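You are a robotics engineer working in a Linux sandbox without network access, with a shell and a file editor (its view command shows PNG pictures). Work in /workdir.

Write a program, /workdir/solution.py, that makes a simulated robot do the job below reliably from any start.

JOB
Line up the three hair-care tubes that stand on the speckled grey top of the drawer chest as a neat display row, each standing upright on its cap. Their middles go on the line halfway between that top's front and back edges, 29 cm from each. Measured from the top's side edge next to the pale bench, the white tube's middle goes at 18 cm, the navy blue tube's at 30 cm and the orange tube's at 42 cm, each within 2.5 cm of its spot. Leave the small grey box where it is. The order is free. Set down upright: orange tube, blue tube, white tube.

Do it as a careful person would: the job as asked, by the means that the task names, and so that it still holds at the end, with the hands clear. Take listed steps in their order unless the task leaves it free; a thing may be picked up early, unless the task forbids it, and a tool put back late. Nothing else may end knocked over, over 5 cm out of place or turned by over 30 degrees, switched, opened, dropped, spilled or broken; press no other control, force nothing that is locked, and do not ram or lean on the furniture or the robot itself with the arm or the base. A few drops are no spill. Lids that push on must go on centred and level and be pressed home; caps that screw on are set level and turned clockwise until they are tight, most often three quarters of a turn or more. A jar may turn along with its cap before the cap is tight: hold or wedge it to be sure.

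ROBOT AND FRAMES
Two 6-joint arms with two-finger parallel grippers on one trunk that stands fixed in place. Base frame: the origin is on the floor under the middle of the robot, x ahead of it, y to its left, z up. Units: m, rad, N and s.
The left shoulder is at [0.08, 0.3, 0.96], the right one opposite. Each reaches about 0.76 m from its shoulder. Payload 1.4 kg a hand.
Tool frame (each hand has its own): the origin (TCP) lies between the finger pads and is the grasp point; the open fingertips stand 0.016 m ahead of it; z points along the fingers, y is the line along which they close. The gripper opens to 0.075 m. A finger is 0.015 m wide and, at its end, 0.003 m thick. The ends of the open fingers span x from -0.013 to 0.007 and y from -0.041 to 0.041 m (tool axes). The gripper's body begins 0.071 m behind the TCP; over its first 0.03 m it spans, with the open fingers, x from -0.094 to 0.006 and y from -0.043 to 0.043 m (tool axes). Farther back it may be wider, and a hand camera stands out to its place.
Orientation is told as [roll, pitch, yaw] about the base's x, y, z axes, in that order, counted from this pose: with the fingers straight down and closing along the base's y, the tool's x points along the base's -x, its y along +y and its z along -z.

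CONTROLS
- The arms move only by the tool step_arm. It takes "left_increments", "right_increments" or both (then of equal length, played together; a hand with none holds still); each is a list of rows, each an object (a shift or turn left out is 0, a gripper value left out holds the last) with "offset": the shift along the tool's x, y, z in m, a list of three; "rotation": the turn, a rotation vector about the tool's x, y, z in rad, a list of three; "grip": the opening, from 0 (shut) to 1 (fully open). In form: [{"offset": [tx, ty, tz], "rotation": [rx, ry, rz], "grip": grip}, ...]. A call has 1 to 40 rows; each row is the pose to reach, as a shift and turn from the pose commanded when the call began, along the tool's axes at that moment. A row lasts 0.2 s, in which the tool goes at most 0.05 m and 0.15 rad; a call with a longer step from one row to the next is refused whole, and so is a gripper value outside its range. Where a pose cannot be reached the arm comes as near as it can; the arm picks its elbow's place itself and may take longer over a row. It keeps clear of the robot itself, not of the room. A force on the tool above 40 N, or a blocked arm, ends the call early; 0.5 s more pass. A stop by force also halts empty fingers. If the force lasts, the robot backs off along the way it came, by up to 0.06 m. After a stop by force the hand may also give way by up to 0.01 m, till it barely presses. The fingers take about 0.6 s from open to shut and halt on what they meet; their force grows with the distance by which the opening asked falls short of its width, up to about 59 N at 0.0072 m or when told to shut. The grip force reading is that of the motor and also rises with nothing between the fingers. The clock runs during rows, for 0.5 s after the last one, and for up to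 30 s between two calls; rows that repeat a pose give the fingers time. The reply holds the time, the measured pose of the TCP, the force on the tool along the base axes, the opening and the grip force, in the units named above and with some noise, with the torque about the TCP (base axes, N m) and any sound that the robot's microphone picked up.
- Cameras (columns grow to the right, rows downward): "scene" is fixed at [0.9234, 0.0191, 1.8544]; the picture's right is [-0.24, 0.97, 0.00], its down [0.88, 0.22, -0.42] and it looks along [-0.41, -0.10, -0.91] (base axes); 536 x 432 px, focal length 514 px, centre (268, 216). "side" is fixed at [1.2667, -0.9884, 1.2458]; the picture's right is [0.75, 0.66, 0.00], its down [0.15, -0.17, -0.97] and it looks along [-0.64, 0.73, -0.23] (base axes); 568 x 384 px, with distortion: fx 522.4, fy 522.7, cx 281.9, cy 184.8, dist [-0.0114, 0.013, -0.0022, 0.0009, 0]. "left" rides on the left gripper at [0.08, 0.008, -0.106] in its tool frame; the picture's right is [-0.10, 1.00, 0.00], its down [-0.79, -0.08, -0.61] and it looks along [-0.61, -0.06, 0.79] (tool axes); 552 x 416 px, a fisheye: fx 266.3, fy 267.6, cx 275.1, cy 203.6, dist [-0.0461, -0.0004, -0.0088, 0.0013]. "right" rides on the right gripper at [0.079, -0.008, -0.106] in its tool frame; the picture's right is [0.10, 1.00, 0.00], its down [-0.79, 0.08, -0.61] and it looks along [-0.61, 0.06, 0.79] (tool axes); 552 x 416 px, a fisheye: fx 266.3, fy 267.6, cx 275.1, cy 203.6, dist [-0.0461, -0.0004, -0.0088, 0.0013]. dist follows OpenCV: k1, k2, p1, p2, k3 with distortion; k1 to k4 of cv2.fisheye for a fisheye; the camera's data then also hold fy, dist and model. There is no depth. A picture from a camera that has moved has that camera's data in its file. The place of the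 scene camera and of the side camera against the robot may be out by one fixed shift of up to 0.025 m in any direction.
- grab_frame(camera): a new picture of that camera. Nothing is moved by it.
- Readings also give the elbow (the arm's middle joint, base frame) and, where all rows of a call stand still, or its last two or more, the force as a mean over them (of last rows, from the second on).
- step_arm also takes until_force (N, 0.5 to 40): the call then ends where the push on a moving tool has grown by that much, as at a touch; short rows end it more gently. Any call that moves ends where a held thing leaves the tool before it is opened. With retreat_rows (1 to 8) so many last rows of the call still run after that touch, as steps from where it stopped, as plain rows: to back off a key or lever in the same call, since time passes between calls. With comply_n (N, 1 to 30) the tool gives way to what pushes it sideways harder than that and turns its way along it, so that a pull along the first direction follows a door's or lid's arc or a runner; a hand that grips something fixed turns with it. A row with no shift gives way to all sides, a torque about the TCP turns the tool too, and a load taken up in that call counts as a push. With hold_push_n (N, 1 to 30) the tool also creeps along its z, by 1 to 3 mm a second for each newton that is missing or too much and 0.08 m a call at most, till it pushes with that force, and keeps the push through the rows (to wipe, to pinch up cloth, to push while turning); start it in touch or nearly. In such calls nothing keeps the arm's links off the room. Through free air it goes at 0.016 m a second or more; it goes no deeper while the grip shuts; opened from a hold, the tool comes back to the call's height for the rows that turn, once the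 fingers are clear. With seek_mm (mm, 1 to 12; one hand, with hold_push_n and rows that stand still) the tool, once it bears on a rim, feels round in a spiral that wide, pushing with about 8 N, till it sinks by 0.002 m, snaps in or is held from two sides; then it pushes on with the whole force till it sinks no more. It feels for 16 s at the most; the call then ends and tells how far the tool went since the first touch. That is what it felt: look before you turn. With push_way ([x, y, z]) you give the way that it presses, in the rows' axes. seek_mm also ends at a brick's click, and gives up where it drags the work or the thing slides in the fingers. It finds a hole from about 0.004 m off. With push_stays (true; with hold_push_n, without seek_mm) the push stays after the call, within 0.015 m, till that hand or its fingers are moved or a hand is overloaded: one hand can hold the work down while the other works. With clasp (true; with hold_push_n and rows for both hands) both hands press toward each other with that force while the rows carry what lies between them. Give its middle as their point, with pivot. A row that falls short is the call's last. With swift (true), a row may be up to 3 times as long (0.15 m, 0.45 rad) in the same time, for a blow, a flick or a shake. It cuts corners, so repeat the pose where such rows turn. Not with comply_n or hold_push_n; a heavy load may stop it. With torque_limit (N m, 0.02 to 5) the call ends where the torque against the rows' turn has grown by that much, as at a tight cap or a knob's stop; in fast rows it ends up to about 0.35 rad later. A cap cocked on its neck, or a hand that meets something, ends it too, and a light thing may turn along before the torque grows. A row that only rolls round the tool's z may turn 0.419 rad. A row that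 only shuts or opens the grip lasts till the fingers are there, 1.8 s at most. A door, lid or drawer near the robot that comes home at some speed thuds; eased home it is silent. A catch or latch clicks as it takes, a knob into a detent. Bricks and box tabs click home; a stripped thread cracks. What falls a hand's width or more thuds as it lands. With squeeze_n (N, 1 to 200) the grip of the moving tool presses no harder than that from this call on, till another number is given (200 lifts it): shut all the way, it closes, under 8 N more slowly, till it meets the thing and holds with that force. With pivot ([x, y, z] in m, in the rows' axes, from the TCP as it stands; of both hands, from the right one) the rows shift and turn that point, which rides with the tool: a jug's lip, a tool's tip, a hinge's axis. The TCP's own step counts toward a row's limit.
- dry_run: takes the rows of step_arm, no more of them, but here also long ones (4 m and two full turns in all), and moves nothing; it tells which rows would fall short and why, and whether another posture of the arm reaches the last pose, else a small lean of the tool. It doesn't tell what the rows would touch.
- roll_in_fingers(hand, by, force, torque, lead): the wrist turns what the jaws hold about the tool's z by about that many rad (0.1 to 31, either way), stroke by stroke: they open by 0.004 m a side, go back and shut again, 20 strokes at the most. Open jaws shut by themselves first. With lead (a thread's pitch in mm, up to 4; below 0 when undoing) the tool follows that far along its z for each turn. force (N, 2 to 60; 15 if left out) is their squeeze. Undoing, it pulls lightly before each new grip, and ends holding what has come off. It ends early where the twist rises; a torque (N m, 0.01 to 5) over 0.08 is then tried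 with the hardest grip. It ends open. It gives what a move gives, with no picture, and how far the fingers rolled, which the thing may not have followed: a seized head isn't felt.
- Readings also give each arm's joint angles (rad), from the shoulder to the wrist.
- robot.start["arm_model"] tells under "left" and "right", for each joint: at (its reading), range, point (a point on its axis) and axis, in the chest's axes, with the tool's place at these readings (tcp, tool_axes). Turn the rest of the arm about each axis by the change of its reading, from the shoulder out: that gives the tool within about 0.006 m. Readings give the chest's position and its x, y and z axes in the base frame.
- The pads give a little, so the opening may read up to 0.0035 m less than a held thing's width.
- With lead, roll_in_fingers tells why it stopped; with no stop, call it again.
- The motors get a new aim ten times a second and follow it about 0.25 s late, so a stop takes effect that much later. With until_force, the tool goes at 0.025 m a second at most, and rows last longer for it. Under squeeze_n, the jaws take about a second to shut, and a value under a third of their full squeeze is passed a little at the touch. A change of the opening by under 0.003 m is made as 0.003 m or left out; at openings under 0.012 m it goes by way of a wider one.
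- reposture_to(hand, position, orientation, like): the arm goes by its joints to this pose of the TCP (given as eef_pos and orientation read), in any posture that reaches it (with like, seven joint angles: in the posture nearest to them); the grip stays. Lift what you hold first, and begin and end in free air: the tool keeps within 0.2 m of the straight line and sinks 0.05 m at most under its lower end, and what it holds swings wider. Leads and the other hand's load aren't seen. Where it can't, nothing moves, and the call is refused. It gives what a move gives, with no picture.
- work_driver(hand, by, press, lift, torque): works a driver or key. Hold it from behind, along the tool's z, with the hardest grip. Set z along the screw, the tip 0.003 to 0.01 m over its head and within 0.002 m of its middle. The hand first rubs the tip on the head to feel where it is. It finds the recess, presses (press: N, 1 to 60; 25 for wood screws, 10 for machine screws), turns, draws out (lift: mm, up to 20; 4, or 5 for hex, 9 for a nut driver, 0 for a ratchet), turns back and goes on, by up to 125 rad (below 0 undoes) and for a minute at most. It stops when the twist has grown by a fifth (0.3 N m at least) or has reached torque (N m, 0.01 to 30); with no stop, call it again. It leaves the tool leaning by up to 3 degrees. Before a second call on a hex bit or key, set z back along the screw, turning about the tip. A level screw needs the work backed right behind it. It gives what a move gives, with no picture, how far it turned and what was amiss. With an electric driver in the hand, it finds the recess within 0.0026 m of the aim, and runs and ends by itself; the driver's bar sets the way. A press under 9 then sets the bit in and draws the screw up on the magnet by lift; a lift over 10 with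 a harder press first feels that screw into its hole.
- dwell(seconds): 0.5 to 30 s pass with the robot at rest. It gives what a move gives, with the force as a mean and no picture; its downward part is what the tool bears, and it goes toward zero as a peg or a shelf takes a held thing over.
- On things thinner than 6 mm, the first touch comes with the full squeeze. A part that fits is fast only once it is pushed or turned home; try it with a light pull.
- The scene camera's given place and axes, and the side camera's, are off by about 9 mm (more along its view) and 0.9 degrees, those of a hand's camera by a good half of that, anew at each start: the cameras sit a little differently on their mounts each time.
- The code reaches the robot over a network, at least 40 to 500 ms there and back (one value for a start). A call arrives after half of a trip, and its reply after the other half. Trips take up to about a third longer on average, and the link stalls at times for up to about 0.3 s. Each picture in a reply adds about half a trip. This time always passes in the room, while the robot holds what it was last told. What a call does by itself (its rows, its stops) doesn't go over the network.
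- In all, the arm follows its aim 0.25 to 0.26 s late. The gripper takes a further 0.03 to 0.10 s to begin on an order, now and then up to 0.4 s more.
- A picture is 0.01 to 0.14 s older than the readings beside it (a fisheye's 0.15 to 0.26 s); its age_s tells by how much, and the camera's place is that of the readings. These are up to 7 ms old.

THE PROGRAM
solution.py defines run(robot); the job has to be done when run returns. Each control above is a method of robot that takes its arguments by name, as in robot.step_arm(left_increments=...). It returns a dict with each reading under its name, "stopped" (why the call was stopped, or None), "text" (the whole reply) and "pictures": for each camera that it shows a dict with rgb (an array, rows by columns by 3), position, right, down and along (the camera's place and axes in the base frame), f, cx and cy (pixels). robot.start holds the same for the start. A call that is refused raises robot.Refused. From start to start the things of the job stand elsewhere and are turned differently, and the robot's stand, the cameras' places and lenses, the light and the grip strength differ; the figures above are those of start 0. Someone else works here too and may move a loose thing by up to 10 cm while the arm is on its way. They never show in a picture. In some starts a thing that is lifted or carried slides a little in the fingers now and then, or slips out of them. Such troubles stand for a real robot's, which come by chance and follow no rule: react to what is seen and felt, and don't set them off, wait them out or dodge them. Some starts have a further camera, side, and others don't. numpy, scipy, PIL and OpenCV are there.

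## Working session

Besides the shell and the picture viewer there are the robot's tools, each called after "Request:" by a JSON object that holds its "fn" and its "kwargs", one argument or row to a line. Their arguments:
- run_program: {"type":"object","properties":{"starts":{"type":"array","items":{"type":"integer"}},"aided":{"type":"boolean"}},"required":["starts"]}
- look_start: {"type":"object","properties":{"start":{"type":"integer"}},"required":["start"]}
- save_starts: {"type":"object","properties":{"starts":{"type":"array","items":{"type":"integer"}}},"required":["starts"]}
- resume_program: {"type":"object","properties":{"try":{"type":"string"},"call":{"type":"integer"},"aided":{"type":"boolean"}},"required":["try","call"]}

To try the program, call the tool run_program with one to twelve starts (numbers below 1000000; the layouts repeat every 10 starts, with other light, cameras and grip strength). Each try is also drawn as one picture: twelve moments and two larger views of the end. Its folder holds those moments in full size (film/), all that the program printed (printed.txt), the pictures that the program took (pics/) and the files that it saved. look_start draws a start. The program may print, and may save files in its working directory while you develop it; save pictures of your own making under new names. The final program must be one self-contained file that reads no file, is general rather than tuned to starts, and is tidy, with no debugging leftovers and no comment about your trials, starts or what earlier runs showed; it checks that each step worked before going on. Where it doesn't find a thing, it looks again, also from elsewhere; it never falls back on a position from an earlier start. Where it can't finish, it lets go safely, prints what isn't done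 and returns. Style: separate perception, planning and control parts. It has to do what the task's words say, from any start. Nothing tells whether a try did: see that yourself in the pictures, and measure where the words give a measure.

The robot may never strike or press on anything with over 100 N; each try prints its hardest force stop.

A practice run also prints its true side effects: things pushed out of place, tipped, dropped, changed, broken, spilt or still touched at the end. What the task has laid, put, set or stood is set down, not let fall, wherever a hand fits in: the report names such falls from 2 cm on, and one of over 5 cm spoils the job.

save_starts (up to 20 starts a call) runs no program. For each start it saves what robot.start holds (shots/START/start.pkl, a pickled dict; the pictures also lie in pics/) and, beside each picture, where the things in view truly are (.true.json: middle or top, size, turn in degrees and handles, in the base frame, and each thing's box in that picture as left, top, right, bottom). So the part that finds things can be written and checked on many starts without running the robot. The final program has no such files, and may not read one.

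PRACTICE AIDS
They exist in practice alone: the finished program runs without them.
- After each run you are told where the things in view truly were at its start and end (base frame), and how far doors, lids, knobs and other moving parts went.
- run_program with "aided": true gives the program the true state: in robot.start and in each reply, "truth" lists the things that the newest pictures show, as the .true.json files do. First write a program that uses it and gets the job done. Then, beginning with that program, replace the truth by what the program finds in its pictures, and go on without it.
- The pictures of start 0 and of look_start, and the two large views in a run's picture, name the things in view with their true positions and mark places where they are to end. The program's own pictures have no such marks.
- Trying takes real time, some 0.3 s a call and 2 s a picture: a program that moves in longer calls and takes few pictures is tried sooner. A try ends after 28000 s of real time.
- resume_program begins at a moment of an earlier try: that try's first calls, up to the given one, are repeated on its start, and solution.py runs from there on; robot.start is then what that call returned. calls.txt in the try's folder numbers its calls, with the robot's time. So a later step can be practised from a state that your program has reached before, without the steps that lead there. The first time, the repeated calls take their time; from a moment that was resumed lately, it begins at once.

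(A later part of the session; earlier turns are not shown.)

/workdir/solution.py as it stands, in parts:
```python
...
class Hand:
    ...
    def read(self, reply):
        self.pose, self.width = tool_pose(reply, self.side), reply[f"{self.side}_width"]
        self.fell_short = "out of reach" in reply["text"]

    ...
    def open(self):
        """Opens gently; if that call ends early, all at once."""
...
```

Request:
{"fn": "run_program", "kwargs": {
  "starts": [50,51,52,53,54,55,56,57,58,59]
}}

```text
start 50: the program ran to its end; ended at 166 s after 117 calls; force stops 0; side effects: none; picture: runs/030_start50/film.png
truly, at the start (base frame, m): orange conditioner tube middle [0.5, -0.018, 0.969], turned 110.0 degrees; supply chest worktop top [0.62, 0.02, 0.87], turned 90.0 degrees; navy hair mask tube middle [0.52, 0.112, 0.974], turned 60.0 degrees; white scalp cream tube middle [0.51, -0.158, 0.959], turned 130.0 degrees; scalp cream flip lid middle [0.51, -0.158, 0.873], turned to -0.0 degrees (shut 0.0, open 150.0); hair mask flip lid middle [0.52, 0.112, 0.873], turned to -0.0 degrees (shut 0.0, open 150.0); conditioner flip lid middle [0.5, -0.018, 0.873], turned to -0.0 degrees (shut 0.0, open 150.0)
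truly, at the end (base frame, m): orange conditioner tube middle [0.628, -0.099, 0.969], turned 93.0 degrees; supply chest worktop top [0.62, 0.02, 0.87], turned 90.0 degrees; navy hair mask tube middle [0.627, 0.019, 0.974], turned 55.0 degrees; white scalp cream tube middle [0.616, 0.144, 0.959], turned 146.0 degrees
truly, parts that move: scalp cream flip lid turns from 0 (shut) to 150 (open) degrees: -0 at the start, -0 to -0 on the way, -0 at the end; hair mask flip lid turns from 0 (shut) to 150 (open) degrees: -0 at the start, -0 to -0 on the way, -0 at the end; conditioner flip lid turns from 0 (shut) to 150 (open) degrees: -0 at the start, -0 to -0 on the way, -0 at the end; top supply chest drawer slides from 0 (shut) to 445 (open) mm: 0 at the start, 0 to 0 on the way, 0 at the end; second supply chest drawer slides from 0 (shut) to 445 (open) mm: 0 at the start, 0 to 0 on the way, 0 at the end
Done: the orange tube stands 7 mm from its spot.
Done: the navy tube stands 7 mm from its spot.
Done: the white tube stands 7 mm from its spot.

start 51: the program ran to its end; ended at 167 s after 114 calls; force stops 0; side effects: none; picture: runs/030_start51/film.png
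truly, at the start (base frame, m): orange conditioner tube middle [0.5, -0.094, 0.969], turned 110.0 degrees; supply chest worktop top [0.62, -0.03, 0.87], turned 90.0 degrees; navy hair mask tube middle [0.52, 0.036, 0.974], turned 60.0 degrees; white scalp cream tube middle [0.51, -0.234, 0.959], turned 130.0 degrees; scalp cream flip lid middle [0.51, -0.234, 0.873], turned to -0.0 degrees (shut 0.0, open 150.0); conditioner flip lid middle [0.5, -0.094, 0.873], turned to -0.0 degrees (shut 0.0, open 150.0); hair mask flip lid middle [0.52, 0.036, 0.873], turned to -0.0 degrees (shut 0.0, open 150.0)
truly, at the end (base frame, m): orange conditioner tube middle [0.619, -0.144, 0.969], turned 87.0 degrees; supply chest worktop top [0.62, -0.03, 0.87], turned 90.0 degrees; navy hair mask tube middle [0.624, -0.028, 0.974], turned 60.0 degrees; white scalp cream tube middle [0.616, 0.093, 0.959], turned 146.0 degrees
truly, parts that move: scalp cream flip lid turns from 0 (shut) to 150 (open) degrees: -0 at the start, -0 to -0 on the way, -0 at the end; conditioner flip lid turns from 0 (shut) to 150 (open) degrees: -0 at the start, -0 to -0 on the way, -0 at the end; hair mask flip lid turns from 0 (shut) to 150 (open) degrees: -0 at the start, -0 to -0 on the way, -0 at the end; top supply chest drawer slides from 0 (shut) to 445 (open) mm: 0 at the start, 0 to 0 on the way, 0 at the end; second supply chest drawer slides from 0 (shut) to 445 (open) mm: 0 at the start, 0 to 0 on the way, 0 at the end
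Done: the orange tube stands 4 mm from its spot.
Done: the navy tube stands 3 mm from its spot.
Done: the white tube stands 5 mm from its spot.

start 52: the program ran to its end; ended at 254 s after 162 calls; force stops 0; side effects: none; picture: runs/030_start52/film.png
truly, at the start (base frame, m): orange conditioner tube middle [0.55, 0.134, 0.969], turned 110.0 degrees; supply chest worktop top [0.67, 0.02, 0.87], turned 90.0 degrees; navy hair mask tube middle [0.57, 0.264, 0.974], turned 60.0 degrees; white scalp cream tube middle [0.56, -0.006, 0.959], turned 130.0 degrees; hair mask flip lid middle [0.57, 0.264, 0.873], turned to -0.0 degrees (shut 0.0, open 150.0); conditioner flip lid middle [0.55, 0.134, 0.873], turned to -0.0 degrees (shut 0.0, open 150.0); scalp cream flip lid middle [0.56, -0.006, 0.873], turned to -0.0 degrees (shut 0.0, open 150.0)
truly, at the end (base frame, m): orange conditioner tube middle [0.668, -0.099, 0.969], turned 80.0 degrees; supply chest worktop top [0.67, 0.02, 0.87], turned 90.0 degrees; navy hair mask tube middle [0.671, 0.017, 0.974], turned 53.0 degrees; white scalp cream tube middle [0.672, 0.138, 0.959], turned 173.0 degrees
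truly, parts that move: hair mask flip lid turns from 0 (shut) to 150 (open) degrees: -0 at the start, -0 to -0 on the way, -0 at the end; conditioner flip lid turns from 0 (shut) to 150 (open) degrees: -0 at the start, -0 to -0 on the way, -0 at the end; scalp cream flip lid turns from 0 (shut) to 150 (open) degrees: -0 at the start, -0 to -0 on the way, -0 at the end; top supply chest drawer slides from 0 (shut) to 445 (open) mm: 0 at the start, 0 to 0 on the way, 0 at the end; second supply chest drawer slides from 0 (shut) to 445 (open) mm: 0 at the start, 0 to 0 on the way, 0 at the end
Done: the orange tube stands 3 mm from its spot.
Done: the navy tube stands 3 mm from its spot.
Done: the white tube stands 3 mm from its spot.

start 53: the program ran to its end; ended at 218 s after 126 calls; force stops 0; side effects: none; picture: runs/030_start53/film.png
truly, at the start (base frame, m): orange conditioner tube middle [0.431, -0.03, 0.969], turned 110.0 degrees; supply chest worktop top [0.62, -0.03, 0.87], turned 90.0 degrees; navy hair mask tube middle [0.451, 0.1, 0.974], turned 60.0 degrees; white scalp cream tube middle [0.441, -0.17, 0.959], turned 130.0 degrees; scalp cream flip lid middle [0.441, -0.17, 0.873], turned to -0.0 degrees (shut 0.0, open 150.0); hair mask flip lid middle [0.451, 0.1, 0.873], turned to -0.0 degrees (shut 0.0, open 150.0); conditioner flip lid middle [0.431, -0.03, 0.873], turned to -0.0 degrees (shut 0.0, open 150.0)
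truly, at the end (base frame, m): orange conditioner tube middle [0.627, -0.149, 0.969], turned 150.0 degrees; supply chest worktop top [0.62, -0.03, 0.87], turned 90.0 degrees; navy hair mask tube middle [0.627, -0.027, 0.974], turned 68.0 degrees; white scalp cream tube middle [0.614, 0.084, 0.959], turned 146.0 degrees
truly, parts that move: scalp cream flip lid turns from 0 (shut) to 150 (open) degrees: -0 at the start, -0 to -0 on the way, -0 at the end; hair mask flip lid turns from 0 (shut) to 150 (open) degrees: -0 at the start, -0 to -0 on the way, -0 at the end; conditioner flip lid turns from 0 (shut) to 150 (open) degrees: -0 at the start, -0 to -0 on the way, -0 at the end; top supply chest drawer slides from 0 (shut) to 445 (open) mm: 0 at the start, 0 to 0 on the way, 0 at the end; second supply chest drawer slides from 0 (shut) to 445 (open) mm: 0 at the start, 0 to 0 on the way, 0 at the end
Done: the orange tube stands 6 mm from its spot.
Done: the navy tube stands 6 mm from its spot.
Done: the white tube stands 9 mm from its spot.

start 54: the program ran to its end; ended at 171 s after 120 calls; force stops 0; side effects: none; picture: runs/030_start54/film.png
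truly, at the start (base frame, m): orange conditioner tube middle [0.5, -0.038, 0.969], turned 110.0 degrees; supply chest worktop top [0.62, 0.02, 0.87], turned 90.0 degrees; navy hair mask tube middle [0.52, 0.092, 0.974], turned 60.0 degrees; white scalp cream tube middle [0.51, -0.178, 0.959], turned 130.0 degrees; scalp cream flip lid middle [0.51, -0.178, 0.873], turned to -0.0 degrees (shut 0.0, open 150.0); hair mask flip lid middle [0.52, 0.092, 0.873], turned to -0.0 degrees (shut 0.0, open 150.0); conditioner flip lid middle [0.5, -0.038, 0.873], turned to -0.0 degrees (shut 0.0, open 150.0)
truly, at the end (base frame, m): orange conditioner tube middle [0.616, -0.102, 0.969], turned 94.0 degrees; supply chest worktop top [0.62, 0.02, 0.87], turned 90.0 degrees; navy hair mask tube middle [0.622, 0.025, 0.974], turned 60.0 degrees; white scalp cream tube middle [0.609, 0.141, 0.959], turned 123.0 degrees; scalp cream flip lid middle [0.609, 0.141, 0.873], turned to -0.0 degrees (shut 0.0, open 150.0)
truly, parts that move: scalp cream flip lid turns from 0 (shut) to 150 (open) degrees: -0 at the start, -0 to -0 on the way, -0 at the end; hair mask flip lid turns from 0 (shut) to 150 (open) degrees: -0 at the start, -0 to -0 on the way, -0 at the end; conditioner flip lid turns from 0 (shut) to 150 (open) degrees: -0 at the start, -0 to -0 on the way, -0 at the end; top supply chest drawer slides from 0 (shut) to 445 (open) mm: 0 at the start, 0 to 0 on the way, 0 at the end; second supply chest drawer slides from 0 (shut) to 445 (open) mm: 0 at the start, 0 to 0 on the way, 0 at the end
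Done: the orange tube stands 4 mm from its spot.
Done: the navy tube stands 4 mm from its spot.
Done: the white tube stands 11 mm from its spot.

start 55: the program ran to its end; ended at 188 s after 116 calls; force stops 0; side effects: none; picture: runs/030_start55/film.png
truly, at the start (base frame, m): orange conditioner tube middle [0.432, 0.02, 0.969], turned 110.0 degrees; supply chest worktop top [0.62, 0.02, 0.87], turned 90.0 degrees; navy hair mask tube middle [0.452, 0.15, 0.974], turned 60.0 degrees; white scalp cream tube middle [0.442, -0.12, 0.959], turned 130.0 degrees; hair mask flip lid middle [0.452, 0.15, 0.873], turned to -0.0 degrees (shut 0.0, open 150.0); scalp cream flip lid middle [0.442, -0.12, 0.873], turned to -0.0 degrees (shut 0.0, open 150.0); conditioner flip lid middle [0.432, 0.02, 0.873], turned to -0.0 degrees (shut 0.0, open 150.0)
truly, at the end (base frame, m): orange conditioner tube middle [0.618, -0.099, 0.969], turned 87.0 degrees; supply chest worktop top [0.62, 0.02, 0.87], turned 90.0 degrees; navy hair mask tube middle [0.625, 0.022, 0.974], turned 53.0 degrees; white scalp cream tube middle [0.619, 0.142, 0.959], turned 146.0 degrees
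truly, parts that move: hair mask flip lid turns from 0 (shut) to 150 (open) degrees: -0 at the start, -0 to -0 on the way, -0 at the end; scalp cream flip lid turns from 0 (shut) to 150 (open) degrees: -0 at the start, -0 to -0 on the way, -0 at the end; conditioner flip lid turns from 0 (shut) to 150 (open) degrees: -0 at the start, -0 to -0 on the way, -0 at the end; top supply chest drawer slides from 0 (shut) to 445 (open) mm: 0 at the start, 0 to 0 on the way, 0 at the end
Done: the orange tube stands 3 mm from its spot.
Done: the navy tube stands 6 mm from its spot.
Done: the white tube stands 4 mm from its spot.

start 56: the program ran to its end; ended at 243 s after 131 calls; force stops 0; side effects: none; picture: runs/030_start56/film.png
truly, at the start (base frame, m): orange conditioner tube middle [0.455, -0.03, 0.969], turned 110.0 degrees; supply chest worktop top [0.67, -0.03, 0.87], turned 90.0 degrees; navy hair mask tube middle [0.475, 0.1, 0.974], turned 60.0 degrees; white scalp cream tube middle [0.465, -0.17, 0.959], turned 130.0 degrees; scalp cream flip lid middle [0.465, -0.17, 0.873], turned to -0.0 degrees (shut 0.0, open 150.0); hair mask flip lid middle [0.475, 0.1, 0.873], turned to -0.0 degrees (shut 0.0, open 150.0); conditioner flip lid middle [0.455, -0.03, 0.873], turned to -0.0 degrees (shut 0.0, open 150.0)
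truly, at the end (base frame, m): orange conditioner tube middle [0.669, -0.153, 0.969], turned 149.0 degrees; supply chest worktop top [0.67, -0.03, 0.87], turned 90.0 degrees; navy hair mask tube middle [0.673, -0.031, 0.974], turned 30.0 degrees; white scalp cream tube middle [0.665, 0.081, 0.959], turned 146.0 degrees
truly, parts that move: scalp cream flip lid turns from 0 (shut) to 150 (open) degrees: -0 at the start, -0 to -0 on the way, -0 at the end; hair mask flip lid turns from 0 (shut) to 150 (open) degrees: -0 at the start, -0 to -0 on the way, -0 at the end; conditioner flip lid turns from 0 (shut) to 150 (open) degrees: -0 at the start, -0 to -0 on the way, -0 at the end; top supply chest drawer slides from 0 (shut) to 445 (open) mm: 0 at the start, 0 to 0 on the way, 0 at the end; second supply chest drawer slides from 0 (shut) to 445 (open) mm: 0 at the start, 0 to 0 on the way, 0 at the end
Done: the orange tube stands 3 mm from its spot.
Done: the navy tube stands 1 mm from its spot.
Done: the white tube stands 11 mm from its spot.

start 57: the program ran to its end; ended at 229 s after 155 calls; force stops 0; side effects: none; picture: runs/030_start57/film.png
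truly, at the start (base frame, m): orange conditioner tube middle [0.5, 0.13, 0.969], turned 110.0 degrees; supply chest worktop top [0.62, 0.02, 0.87], turned 90.0 degrees; navy hair mask tube middle [0.52, 0.26, 0.974], turned 60.0 degrees; white scalp cream tube middle [0.51, -0.01, 0.959], turned 130.0 degrees; hair mask flip lid middle [0.52, 0.26, 0.873], turned to -0.0 degrees (shut 0.0, open 150.0); conditioner flip lid middle [0.5, 0.13, 0.873], turned to -0.0 degrees (shut 0.0, open 150.0); scalp cream flip lid middle [0.51, -0.01, 0.873], turned to -0.0 degrees (shut 0.0, open 150.0)
truly, at the end (base frame, m): orange conditioner tube middle [0.618, -0.099, 0.969], turned 113.0 degrees; supply chest worktop top [0.62, 0.02, 0.87], turned 90.0 degrees; navy hair mask tube middle [0.628, 0.017, 0.974], turned 47.0 degrees; white scalp cream tube middle [0.623, 0.138, 0.959], turned 162.0 degrees
truly, parts that move: hair mask flip lid turns from 0 (shut) to 150 (open) degrees: -0 at the start, -0 to -0 on the way, -0 at the end; conditioner flip lid turns from 0 (shut) to 150 (open) degrees: -0 at the start, -0 to -0 on the way, -0 at the end; scalp cream flip lid turns from 0 (shut) to 150 (open) degrees: -0 at the start, -0 to -0 on the way, -0 at the end; top supply chest drawer slides from 0 (shut) to 445 (open) mm: 0 at the start, 0 to 0 on the way, 0 at the end; second supply chest drawer slides from 0 (shut) to 445 (open) mm: 0 at the start, 0 to 0 on the way, 0 at the end
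Done: the orange tube stands 1 mm from its spot.
Done: the navy tube stands 5 mm from its spot.
Done: the white tube stands 1 mm from its spot.

start 58: the program ran to its end; ended at 208 s after 116 calls; force stops 0; side effects: none; picture: runs/030_start58/film.png
truly, at the start (base frame, m): orange conditioner tube middle [0.5, -0.087, 0.969], turned 110.0 degrees; supply chest worktop top [0.62, 0.02, 0.87], turned 90.0 degrees; navy hair mask tube middle [0.52, 0.043, 0.974], turned 60.0 degrees; white scalp cream tube middle [0.51, -0.227, 0.959], turned 130.0 degrees; scalp cream flip lid middle [0.51, -0.227, 0.873], turned to -0.0 degrees (shut 0.0, open 150.0); hair mask flip lid middle [0.52, 0.043, 0.873], turned to -0.0 degrees (shut 0.0, open 150.0); conditioner flip lid middle [0.5, -0.087, 0.873], turned to -0.0 degrees (shut 0.0, open 150.0); top supply chest drawer middle [0.686, 0.02, 0.744], slid to 0.0 (shut 0.0, open 0.445)
truly, at the end (base frame, m): orange conditioner tube middle [0.622, -0.101, 0.969], turned 102.0 degrees; supply chest worktop top [0.62, 0.02, 0.87], turned 90.0 degrees; navy hair mask tube middle [0.624, 0.016, 0.974], turned 60.0 degrees; white scalp cream tube middle [0.631, 0.143, 0.959], turned 146.0 degrees
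truly, parts that move: scalp cream flip lid turns from 0 (shut) to 150 (open) degrees: -0 at the start, -0 to -0 on the way, -0 at the end; hair mask flip lid turns from 0 (shut) to 150 (open) degrees: -0 at the start, -0 to -0 on the way, -0 at the end; conditioner flip lid turns from 0 (shut) to 150 (open) degrees: -0 at the start, -0 to -0 on the way, -0 at the end; top supply chest drawer slides from 0 (shut) to 445 (open) mm: 0 at the start, 0 to 0 on the way, 0 at the end
Done: the orange tube stands 4 mm from its spot.
Done: the navy tube stands 3 mm from its spot.
Done: the white tube stands 11 mm from its spot.

start 59: the program ran to its end; ended at 175 s after 117 calls; force stops 0; side effects: none; picture: runs/030_start59/film.png
truly, at the start (base frame, m): orange conditioner tube middle [0.55, 0.012, 0.969], turned 110.0 degrees; supply chest worktop top [0.67, 0.07, 0.87], turned 90.0 degrees; navy hair mask tube middle [0.57, 0.142, 0.974], turned 60.0 degrees; white scalp cream tube middle [0.56, -0.128, 0.959], turned 130.0 degrees; scalp cream flip lid middle [0.56, -0.128, 0.873], turned to -0.0 degrees (shut 0.0, open 150.0); hair mask flip lid middle [0.57, 0.142, 0.873], turned to -0.0 degrees (shut 0.0, open 150.0); conditioner flip lid middle [0.55, 0.012, 0.873], turned to -0.0 degrees (shut 0.0, open 150.0)
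truly, at the end (base frame, m): orange conditioner tube middle [0.674, -0.056, 0.969], turned 95.0 degrees; supply chest worktop top [0.67, 0.07, 0.87], turned 90.0 degrees; navy hair mask tube middle [0.675, 0.069, 0.974], turned 60.0 degrees; white scalp cream tube middle [0.677, 0.191, 0.959], turned 147.0 degrees
truly, parts that move: scalp cream flip lid turns from 0 (shut) to 150 (open) degrees: -0 at the start, -0 to -0 on the way, -0 at the end; hair mask flip lid turns from 0 (shut) to 150 (open) degrees: -0 at the start, -0 to -0 on the way, -0 at the end; conditioner flip lid turns from 0 (shut) to 150 (open) degrees: -0 at the start, -0 to -0 on the way, -0 at the end; top supply chest drawer slides from 0 (shut) to 445 (open) mm: 0 at the start, 0 to 0 on the way, 0 at the end; second supply chest drawer slides from 0 (shut) to 445 (open) mm: 0 at the start, 0 to 0 on the way, 0 at the end
Done: the orange tube stands 6 mm from its spot.
Done: the navy tube stands 4 mm from its spot.
Done: the white tube stands 7 mm from its spot.
```

```bash
cd /workdir && cmp solution.py dev/final_v2.py && echo same && wc -l solution.py && python -c "import ast;ast.parse(open('solution.py').read());print('parses')" && grep -nE "open\(|pickle|np\.load|imread|imwrite|truth|\.save" solution.py; ls runs | tail -12
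```

```text
same
1469 solution.py
parses
1164:    def is_open(self):
1234:    def open(self):
1254:        self.open()
029_start18
029_start19
030_start50
030_start51
030_start52
030_start53
030_start54
030_start55
030_start56
030_start57
030_start58
030_start59
```

View /workdir/runs/030_start56/film.png

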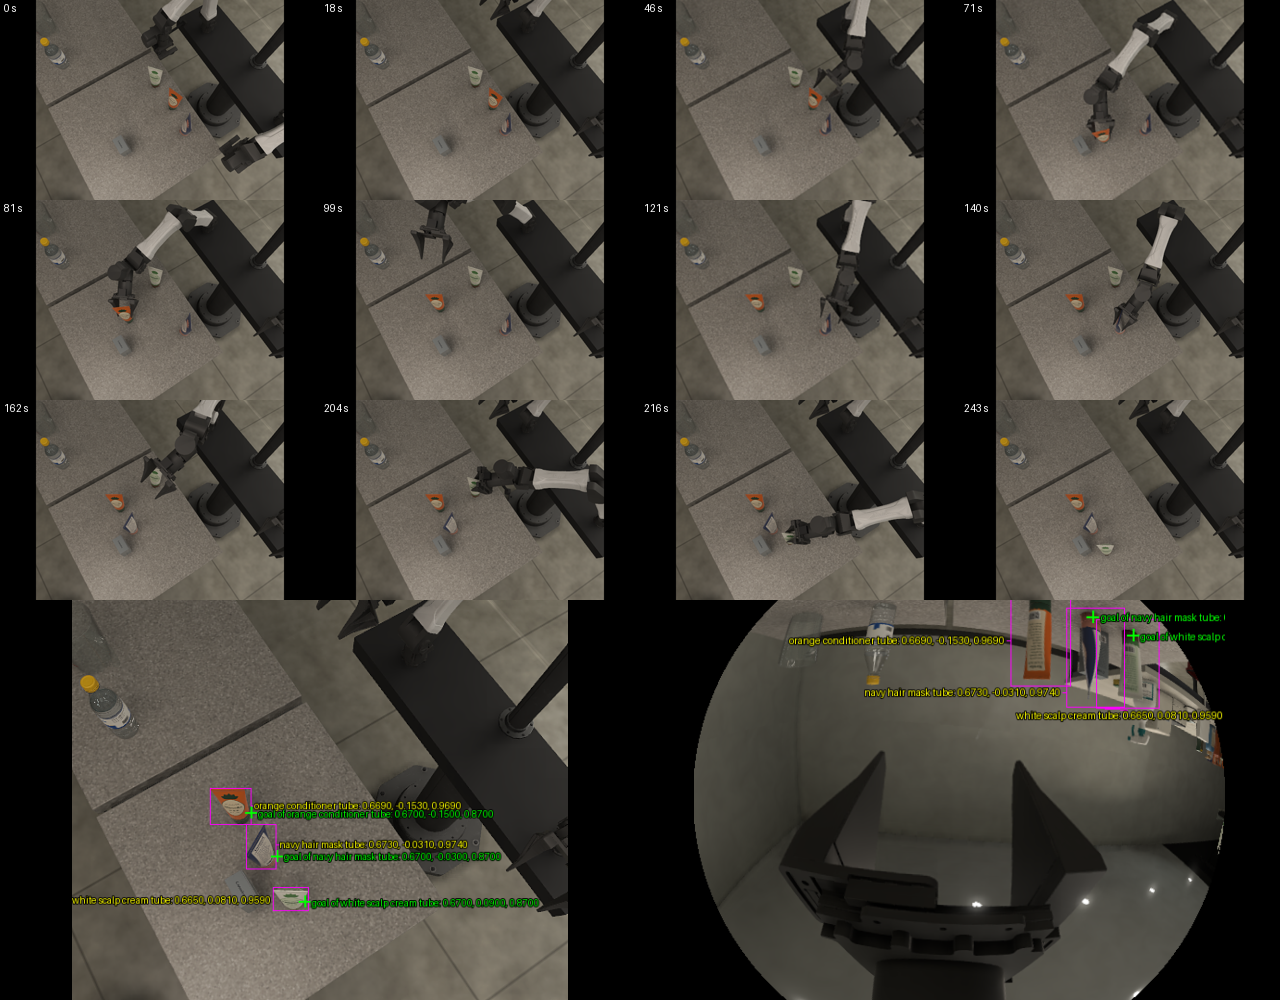

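Request:
{"fn": "run_program", "kwargs": {
  "starts": [60,61,62,63,64,65,66,67,68,69]
}}

```text
start 60: the program ran to its end; ended at 154 s after 116 calls; force stops 0; side effects: none; picture: runs/031_start60/film.png
truly, at the start (base frame, m): orange conditioner tube middle [0.5, -0.018, 0.969], turned 110.0 degrees; supply chest worktop top [0.62, 0.02, 0.87], turned 90.0 degrees; navy hair mask tube middle [0.52, 0.112, 0.974], turned 60.0 degrees; white scalp cream tube middle [0.51, -0.158, 0.959], turned 130.0 degrees; scalp cream flip lid middle [0.51, -0.158, 0.873], turned to -0.0 degrees (shut 0.0, open 150.0); hair mask flip lid middle [0.52, 0.112, 0.873], turned to -0.0 degrees (shut 0.0, open 150.0); conditioner flip lid middle [0.5, -0.018, 0.873], turned to -0.0 degrees (shut 0.0, open 150.0)
truly, at the end (base frame, m): orange conditioner tube middle [0.623, -0.096, 0.969], turned 87.0 degrees; supply chest worktop top [0.62, 0.02, 0.87], turned 90.0 degrees; navy hair mask tube middle [0.625, 0.019, 0.974], turned 60.0 degrees; white scalp cream tube middle [0.619, 0.145, 0.959], turned 146.0 degrees
truly, parts that move: scalp cream flip lid turns from 0 (shut) to 150 (open) degrees: -0 at the start, -0 to -0 on the way, -0 at the end; hair mask flip lid turns from 0 (shut) to 150 (open) degrees: -0 at the start, -0 to -0 on the way, -0 at the end; conditioner flip lid turns from 0 (shut) to 150 (open) degrees: -0 at the start, -0 to -0 on the way, -0 at the end; top supply chest drawer slides from 0 (shut) to 445 (open) mm: 0 at the start, 0 to 0 on the way, 0 at the end; second supply chest drawer slides from 0 (shut) to 445 (open) mm: 0 at the start, 0 to 0 on the way, 0 at the end
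Done: the orange tube stands 6 mm from its spot.
Done: the navy tube stands 5 mm from its spot.
Done: the white tube stands 5 mm from its spot.

start 61: the program ran to its end; ended at 225 s after 114 calls; force stops 0; side effects: none; picture: runs/031_start61/film.png
truly, at the start (base frame, m): orange conditioner tube middle [0.5, -0.094, 0.969], turned 110.0 degrees; supply chest worktop top [0.62, -0.03, 0.87], turned 90.0 degrees; navy hair mask tube middle [0.52, 0.036, 0.974], turned 60.0 degrees; white scalp cream tube middle [0.51, -0.234, 0.959], turned 130.0 degrees; scalp cream flip lid middle [0.51, -0.234, 0.873], turned to -0.0 degrees (shut 0.0, open 150.0); conditioner flip lid middle [0.5, -0.094, 0.873], turned to -0.0 degrees (shut 0.0, open 150.0); hair mask flip lid middle [0.52, 0.036, 0.873], turned to -0.0 degrees (shut 0.0, open 150.0)
truly, at the end (base frame, m): orange conditioner tube middle [0.611, -0.151, 0.969], turned 84.0 degrees; supply chest worktop top [0.62, -0.03, 0.87], turned 90.0 degrees; navy hair mask tube middle [0.623, -0.03, 0.974], turned 61.0 degrees; white scalp cream tube middle [0.626, 0.089, 0.959], turned 146.0 degrees; conditioner flip lid middle [0.612, -0.151, 0.873], turned to -0.0 degrees (shut 0.0, open 150.0)
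truly, parts that move: scalp cream flip lid turns from 0 (shut) to 150 (open) degrees: -0 at the start, -0 to -0 on the way, -0 at the end; conditioner flip lid turns from 0 (shut) to 150 (open) degrees: -0 at the start, -0 to -0 on the way, -0 at the end; hair mask flip lid turns from 0 (shut) to 150 (open) degrees: -0 at the start, -0 to -0 on the way, -0 at the end; top supply chest drawer slides from 0 (shut) to 445 (open) mm: 0 at the start, 0 to 0 on the way, 0 at the end; second supply chest drawer slides from 0 (shut) to 445 (open) mm: 0 at the start, 0 to 0 on the way, 0 at the end
Done: the orange tube stands 8 mm from its spot.
Done: the navy tube stands 4 mm from its spot.
Done: the white tube stands 7 mm from its spot.

start 62: the program ran to its end; ended at 263 s after 159 calls; force stops 0; side effects: none; picture: runs/031_start62/film.png
truly, at the start (base frame, m): orange conditioner tube middle [0.55, 0.134, 0.969], turned 110.0 degrees; supply chest worktop top [0.67, 0.02, 0.87], turned 90.0 degrees; navy hair mask tube middle [0.57, 0.264, 0.974], turned 60.0 degrees; white scalp cream tube middle [0.56, -0.006, 0.959], turned 130.0 degrees; hair mask flip lid middle [0.57, 0.264, 0.873], turned to -0.0 degrees (shut 0.0, open 150.0); conditioner flip lid middle [0.55, 0.134, 0.873], turned to -0.0 degrees (shut 0.0, open 150.0); scalp cream flip lid middle [0.56, -0.006, 0.873], turned to -0.0 degrees (shut 0.0, open 150.0)
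truly, at the end (base frame, m): orange conditioner tube middle [0.686, -0.104, 0.969], turned 110.0 degrees; supply chest worktop top [0.67, 0.02, 0.87], turned 90.0 degrees; navy hair mask tube middle [0.691, 0.01, 0.974], turned 58.0 degrees; white scalp cream tube middle [0.693, 0.128, 0.959], turned 163.0 degrees
truly, parts that move: hair mask flip lid turns from 0 (shut) to 150 (open) degrees: -0 at the start, -0 to -0 on the way, -0 at the end; conditioner flip lid turns from 0 (shut) to 150 (open) degrees: -0 at the start, -0 to -0 on the way, -0 at the end; scalp cream flip lid turns from 0 (shut) to 150 (open) degrees: -0 at the start, -0 to -0 on the way, -0 at the end; top supply chest drawer slides from 0 (shut) to 445 (open) mm: 0 at the start, 0 to 0 on the way, 0 at the end; second supply chest drawer slides from 0 (shut) to 445 (open) mm: 0 at the start, 0 to 0 on the way, 0 at the end
Done: the orange tube stands 3 mm from its spot.
Done: the navy tube stands 5 mm from its spot.
Done: the white tube stands 5 mm from its spot.

start 63: the program ran to its end; ended at 199 s after 130 calls; force stops 0; side effects: none; picture: runs/031_start63/film.png
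truly, at the start (base frame, m): orange conditioner tube middle [0.431, -0.03, 0.969], turned 110.0 degrees; supply chest worktop top [0.62, -0.03, 0.87], turned 90.0 degrees; navy hair mask tube middle [0.451, 0.1, 0.974], turned 60.0 degrees; white scalp cream tube middle [0.441, -0.17, 0.959], turned 130.0 degrees; scalp cream flip lid middle [0.441, -0.17, 0.873], turned to -0.0 degrees (shut 0.0, open 150.0); hair mask flip lid middle [0.451, 0.1, 0.873], turned to -0.0 degrees (shut 0.0, open 150.0); conditioner flip lid middle [0.431, -0.03, 0.873], turned to -0.0 degrees (shut 0.0, open 150.0)
truly, at the end (base frame, m): orange conditioner tube middle [0.629, -0.147, 0.969], turned 150.0 degrees; supply chest worktop top [0.62, -0.03, 0.87], turned 90.0 degrees; navy hair mask tube middle [0.628, -0.03, 0.974], turned 59.0 degrees; white scalp cream tube middle [0.615, 0.08, 0.959], turned 146.0 degrees
truly, parts that move: scalp cream flip lid turns from 0 (shut) to 150 (open) degrees: -0 at the start, -0 to -0 on the way, -0 at the end; hair mask flip lid turns from 0 (shut) to 150 (open) degrees: -0 at the start, -0 to -0 on the way, -0 at the end; conditioner flip lid turns from 0 (shut) to 150 (open) degrees: -0 at the start, -0 to -0 on the way, -0 at the end; top supply chest drawer slides from 0 (shut) to 445 (open) mm: 0 at the start, 0 to 0 on the way, 0 at the end; second supply chest drawer slides from 0 (shut) to 445 (open) mm: 0 at the start, 0 to 0 on the way, 0 at the end
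Done: the orange tube stands 8 mm from its spot.
Done: the navy tube stands 3 mm from its spot.
Done: the white tube stands 14 mm from its spot.

start 64: the program ran to its end; ended at 157 s after 121 calls; force stops 0; side effects: none; picture: runs/031_start64/film.png
truly, at the start (base frame, m): orange conditioner tube middle [0.5, -0.038, 0.969], turned 110.0 degrees; supply chest worktop top [0.62, 0.02, 0.87], turned 90.0 degrees; navy hair mask tube middle [0.52, 0.092, 0.974], turned 60.0 degrees; white scalp cream tube middle [0.51, -0.178, 0.959], turned 130.0 degrees; scalp cream flip lid middle [0.51, -0.178, 0.873], turned to -0.0 degrees (shut 0.0, open 150.0); hair mask flip lid middle [0.52, 0.092, 0.873], turned to -0.0 degrees (shut 0.0, open 150.0); conditioner flip lid middle [0.5, -0.038, 0.873], turned to -0.0 degrees (shut 0.0, open 150.0)
truly, at the end (base frame, m): orange conditioner tube middle [0.615, -0.104, 0.969], turned 97.0 degrees; supply chest worktop top [0.62, 0.02, 0.87], turned 90.0 degrees; navy hair mask tube middle [0.622, 0.022, 0.974], turned 60.0 degrees; white scalp cream tube middle [0.616, 0.14, 0.959], turned 128.0 degrees; scalp cream flip lid middle [0.617, 0.14, 0.873], turned to -0.0 degrees (shut 0.0, open 150.0)
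truly, parts that move: scalp cream flip lid turns from 0 (shut) to 150 (open) degrees: -0 at the start, -0 to -0 on the way, -0 at the end; hair mask flip lid turns from 0 (shut) to 150 (open) degrees: -0 at the start, -0 to -0 on the way, -0 at the end; conditioner flip lid turns from 0 (shut) to 150 (open) degrees: -0 at the start, -0 to -0 on the way, -0 at the end; top supply chest drawer slides from 0 (shut) to 445 (open) mm: 0 at the start, 0 to 0 on the way, 0 at the end; second supply chest drawer slides from 0 (shut) to 445 (open) mm: 0 at the start, 0 to 0 on the way, 0 at the end
Done: the orange tube stands 4 mm from its spot.
Done: the navy tube stands 3 mm from its spot.
Done: the white tube stands 2 mm from its spot.

start 65: the program ran to its end; ended at 165 s after 118 calls; force stops 0; side effects: none; picture: runs/031_start65/film.png
truly, at the start (base frame, m): orange conditioner tube middle [0.432, 0.02, 0.969], turned 110.0 degrees; supply chest worktop top [0.62, 0.02, 0.87], turned 90.0 degrees; navy hair mask tube middle [0.452, 0.15, 0.974], turned 60.0 degrees; white scalp cream tube middle [0.442, -0.12, 0.959], turned 130.0 degrees; hair mask flip lid middle [0.452, 0.15, 0.873], turned to -0.0 degrees (shut 0.0, open 150.0); scalp cream flip lid middle [0.442, -0.12, 0.873], turned to -0.0 degrees (shut 0.0, open 150.0); conditioner flip lid middle [0.432, 0.02, 0.873], turned to -0.0 degrees (shut 0.0, open 150.0)
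truly, at the end (base frame, m): orange conditioner tube middle [0.619, -0.1, 0.969], turned 88.0 degrees; supply chest worktop top [0.62, 0.02, 0.87], turned 90.0 degrees; navy hair mask tube middle [0.631, 0.021, 0.974], turned 60.0 degrees; white scalp cream tube middle [0.628, 0.142, 0.959], turned 148.0 degrees
truly, parts that move: hair mask flip lid turns from 0 (shut) to 150 (open) degrees: -0 at the start, -0 to -0 on the way, -0 at the end; scalp cream flip lid turns from 0 (shut) to 150 (open) degrees: -0 at the start, -0 to -0 on the way, -0 at the end; conditioner flip lid turns from 0 (shut) to 150 (open) degrees: -0 at the start, -0 to -0 on the way, -0 at the end; top supply chest drawer slides from 0 (shut) to 445 (open) mm: 0 at the start, 0 to 0 on the way, 0 at the end; second supply chest drawer slides from 0 (shut) to 445 (open) mm: 0 at the start, 0 to 0 on the way, 0 at the end
Done: the orange tube stands 4 mm from its spot.
Done: the navy tube stands 6 mm from its spot.
Done: the white tube stands 6 mm from its spot.

start 66: the program ran to its end; ended at 226 s after 130 calls; force stops 0; side effects: none; picture: runs/031_start66/film.png
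truly, at the start (base frame, m): orange conditioner tube middle [0.455, -0.03, 0.969], turned 110.0 degrees; supply chest worktop top [0.67, -0.03, 0.87], turned 90.0 degrees; navy hair mask tube middle [0.475, 0.1, 0.974], turned 60.0 degrees; white scalp cream tube middle [0.465, -0.17, 0.959], turned 130.0 degrees; scalp cream flip lid middle [0.465, -0.17, 0.873], turned to -0.0 degrees (shut 0.0, open 150.0); hair mask flip lid middle [0.475, 0.1, 0.873], turned to -0.0 degrees (shut 0.0, open 150.0); conditioner flip lid middle [0.455, -0.03, 0.873], turned to -0.0 degrees (shut 0.0, open 150.0)
truly, at the end (base frame, m): orange conditioner tube middle [0.664, -0.15, 0.969], turned 130.0 degrees; supply chest worktop top [0.67, -0.03, 0.87], turned 90.0 degrees; navy hair mask tube middle [0.669, -0.03, 0.974], turned 24.0 degrees; white scalp cream tube middle [0.667, 0.081, 0.959], turned 151.0 degrees
truly, parts that move: scalp cream flip lid turns from 0 (shut) to 150 (open) degrees: -0 at the start, -0 to -0 on the way, -0 at the end; hair mask flip lid turns from 0 (shut) to 150 (open) degrees: -0 at the start, -0 to -0 on the way, -0 at the end; conditioner flip lid turns from 0 (shut) to 150 (open) degrees: -0 at the start, -0 to -0 on the way, -0 at the end; top supply chest drawer slides from 0 (shut) to 445 (open) mm: 0 at the start, 0 to 0 on the way, 0 at the end
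Done: the orange tube stands 6 mm from its spot.
Done: the navy tube stands 2 mm from its spot.
Done: the white tube stands 9 mm from its spot.

start 67: the program ran to its end; ended at 223 s after 158 calls; force stops 0; side effects: none; picture: runs/031_start67/film.png
truly, at the start (base frame, m): orange conditioner tube middle [0.5, 0.13, 0.969], turned 110.0 degrees; supply chest worktop top [0.62, 0.02, 0.87], turned 90.0 degrees; navy hair mask tube middle [0.52, 0.26, 0.974], turned 60.0 degrees; white scalp cream tube middle [0.51, -0.01, 0.959], turned 130.0 degrees; hair mask flip lid middle [0.52, 0.26, 0.873], turned to -0.0 degrees (shut 0.0, open 150.0); conditioner flip lid middle [0.5, 0.13, 0.873], turned to -0.0 degrees (shut 0.0, open 150.0); scalp cream flip lid middle [0.51, -0.01, 0.873], turned to -0.0 degrees (shut 0.0, open 150.0)
truly, at the end (base frame, m): orange conditioner tube middle [0.622, -0.107, 0.969], turned 77.0 degrees; supply chest worktop top [0.62, 0.02, 0.87], turned 90.0 degrees; navy hair mask tube middle [0.619, 0.018, 0.974], turned 59.0 degrees; white scalp cream tube middle [0.624, 0.14, 0.959], turned 174.0 degrees
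truly, parts that move: hair mask flip lid turns from 0 (shut) to 150 (open) degrees: -0 at the start, -0 to -0 on the way, -0 at the end; conditioner flip lid turns from 0 (shut) to 150 (open) degrees: -0 at the start, -0 to -0 on the way, -0 at the end; scalp cream flip lid turns from 0 (shut) to 150 (open) degrees: -0 at the start, -0 to -0 on the way, -0 at the end; top supply chest drawer slides from 0 (shut) to 445 (open) mm: 0 at the start, 0 to 0 on the way, 0 at the end; second supply chest drawer slides from 0 (shut) to 445 (open) mm: 0 at the start, 0 to 0 on the way, 0 at the end
Done: the orange tube stands 8 mm from its spot.
Done: the navy tube stands 4 mm from its spot.
Done: the white tube stands 4 mm from its spot.

start 68: the program ran to its end; ended at 200 s after 117 calls; force stops 0; side effects: none; picture: runs/031_start68/film.png
truly, at the start (base frame, m): orange conditioner tube middle [0.5, -0.087, 0.969], turned 110.0 degrees; supply chest worktop top [0.62, 0.02, 0.87], turned 90.0 degrees; navy hair mask tube middle [0.52, 0.043, 0.974], turned 60.0 degrees; white scalp cream tube middle [0.51, -0.227, 0.959], turned 130.0 degrees; scalp cream flip lid middle [0.51, -0.227, 0.873], turned to -0.0 degrees (shut 0.0, open 150.0); conditioner flip lid middle [0.5, -0.087, 0.873], turned to -0.0 degrees (shut 0.0, open 150.0); hair mask flip lid middle [0.52, 0.043, 0.873], turned to -0.0 degrees (shut 0.0, open 150.0); top supply chest drawer middle [0.686, 0.02, 0.744], slid to 0.0 (shut 0.0, open 0.445)
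truly, at the end (base frame, m): orange conditioner tube middle [0.623, -0.1, 0.969], turned 95.0 degrees; supply chest worktop top [0.62, 0.02, 0.87], turned 90.0 degrees; navy hair mask tube middle [0.623, 0.016, 0.974], turned 60.0 degrees; white scalp cream tube middle [0.632, 0.144, 0.959], turned 148.0 degrees
truly, parts that move: scalp cream flip lid turns from 0 (shut) to 150 (open) degrees: -0 at the start, -0 to -0 on the way, -0 at the end; conditioner flip lid turns from 0 (shut) to 150 (open) degrees: -0 at the start, -0 to -0 on the way, -0 at the end; hair mask flip lid turns from 0 (shut) to 150 (open) degrees: -0 at the start, -0 to -0 on the way, -0 at the end; top supply chest drawer slides from 0 (shut) to 445 (open) mm: 0 at the start, 0 to 0 on the way, 0 at the end; second supply chest drawer slides from 0 (shut) to 445 (open) mm: 0 at the start, 0 to 0 on the way, 0 at the end
Done: the orange tube stands 4 mm from its spot.
Done: the navy tube stands 2 mm from its spot.
Done: the white tube stands 13 mm from its spot.

start 69: the program ran to its end; ended at 238 s after 157 calls; force stops 0; side effects: none; picture: runs/031_start69/film.png
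truly, at the start (base frame, m): orange conditioner tube middle [0.55, 0.012, 0.969], turned 110.0 degrees; supply chest worktop top [0.67, 0.07, 0.87], turned 90.0 degrees; navy hair mask tube middle [0.57, 0.142, 0.974], turned 60.0 degrees; white scalp cream tube middle [0.56, -0.128, 0.959], turned 130.0 degrees; scalp cream flip lid middle [0.56, -0.128, 0.873], turned to -0.0 degrees (shut 0.0, open 150.0); hair mask flip lid middle [0.57, 0.142, 0.873], turned to -0.0 degrees (shut 0.0, open 150.0); conditioner flip lid middle [0.55, 0.012, 0.873], turned to -0.0 degrees (shut 0.0, open 150.0)
truly, at the end (base frame, m): orange conditioner tube middle [0.668, -0.045, 0.969], turned 101.0 degrees; supply chest worktop top [0.67, 0.07, 0.87], turned 90.0 degrees; navy hair mask tube middle [0.674, 0.064, 0.974], turned 34.0 degrees; white scalp cream tube middle [0.674, 0.191, 0.959], turned 157.0 degrees
truly, parts that move: scalp cream flip lid turns from 0 (shut) to 150 (open) degrees: -0 at the start, -0 to -0 on the way, -0 at the end; hair mask flip lid turns from 0 (shut) to 150 (open) degrees: -0 at the start, -0 to -0 on the way, -0 at the end; conditioner flip lid turns from 0 (shut) to 150 (open) degrees: -0 at the start, -0 to -0 on the way, -0 at the end; top supply chest drawer slides from 0 (shut) to 445 (open) mm: 0 at the start, 0 to 0 on the way, 0 at the end; second supply chest drawer slides from 0 (shut) to 445 (open) mm: 0 at the start, 0 to 0 on the way, 0 at the end
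Done: the orange tube stands 6 mm from its spot.
Done: the navy tube stands 4 mm from its spot.
Done: the white tube stands 2 mm from its spot.
```

```bash
cd /workdir && ls runs/031_start62 runs/031_start62/pics && cat runs/031_start62/printed.txt | head -40; ls . src dev; cat build.sh; wc -l src/*
```

```text
runs/031_start62:
calls.txt
film
film.png
pics
printed.txt
solution.py

runs/031_start62/pics:
000_left.json
000_left.png
000_right.json
000_right.png
000_scene.json
000_scene.png
000_side.json
000_side.png
011_scene.json
011_scene.png
012_scene.json
012_scene.png
015_scene.json
015_scene.png
018_scene.json
018_scene.png
019_right.json
019_right.png
021_right.json
021_right.png
027_right.json
027_right.png
031_right.json
031_right.png
036_scene.json
036_scene.png
038_scene.json
038_scene.png
040_scene.json
040_scene.png
042_scene.json
042_scene.png
044_scene.json
044_scene.png
046_right.json
046_right.png
056_scene.json
056_scene.png
060_scene.json
060_scene.png
064_scene.json
064_scene.png
065_left.json
065_left.png
068_left.json
068_left.png
072_left.json
072_left.png
076_left.json
076_left.png
079_scene.json
079_scene.png
081_scene.json
081_scene.png
082_left.json
082_left.png
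084_scene.json
084_scene.png
086_scene.json
086_scene.png
088_left.json
088_left.png
097_scene.json
097_scene.png
101_scene.json
101_scene.png
104_scene.json
104_scene.png
105_right.json
105_right.png
107_right.json
107_right.png
111_right.json
111_right.png
115_right.json
115_right.png
117_scene.json
117_scene.png
119_scene.json
119_scene.png
121_scene.json
121_scene.png
123_scene.json
123_scene.png
125_right.json
125_right.png
134_scene.json
134_scene.png
138_scene.json
138_scene.png
141_scene.json
141_scene.png
142_left.json
142_left.png
144_left.json
144_left.png
148_left.json
148_left.png
154_left.json
154_left.png
157_scene.json
157_scene.png
159_scene.json
159_scene.png
161_scene.json
161_scene.png
163_scene.json
163_scene.png
165_scene.json
165_scene.png
167_left.json
167_left.png
176_scene.json
176_scene.png
178_scene.json
178_scene.png
Done: the orange tube stands 3 mm from its spot.
Done: the navy tube stands 5 mm from its spot.
Done: the white tube stands 5 mm from its spot.
.:
build.sh
dev
montage.py
pics
runs
shots
solution.py
src
start0

dev:
__pycache__
aid.py
cam.py
close.sh
core.py
data.py
dbgplan.py
events.py
faults.py
final_v1.py
final_v2.py
fing.py
grips.py
kin.py
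mk_scenes.py
moved.py
plan.txt
plotplan.py
r_close.py
replay_quick.py
replay_scene.py
src_before_rescue
src_v1
src_v2
src_v2a
stub.py
stub_faults.py
stub_topple.py
summ.py
t_absent.py
t_chain.py
t_close.py
t_fill.py
t_first.py
t_like.py
t_post.py
t_raise.py
t_rescue.py
t_scene.py
t_scene2.py
t_shade.py
t_side.py
t_starts.py
t_style.py
t_top.py
t_track.py
t_w.py
tops.pkl
tops2.pkl
truthlay.py
unwrap.py
v1.py
v2.py
v3.py
v4.py
v5.py

src:
a_head.py
b1_camera.py
b2_top.py
b3_tube.py
b4_close.py
b5_eyes.py
c_plan.py
d_control.py
#!/bin/sh
cd /workdir && cat src/a_head.py src/b*.py src/c_plan.py src/d*.py > dev/core.py
  194 src/a_head.py
   72 src/b1_camera.py
   96 src/b2_top.py
  178 src/b3_tube.py
   74 src/b4_close.py
   65 src/b5_eyes.py
  425 src/c_plan.py
  365 src/d_control.py
 1469 total
```

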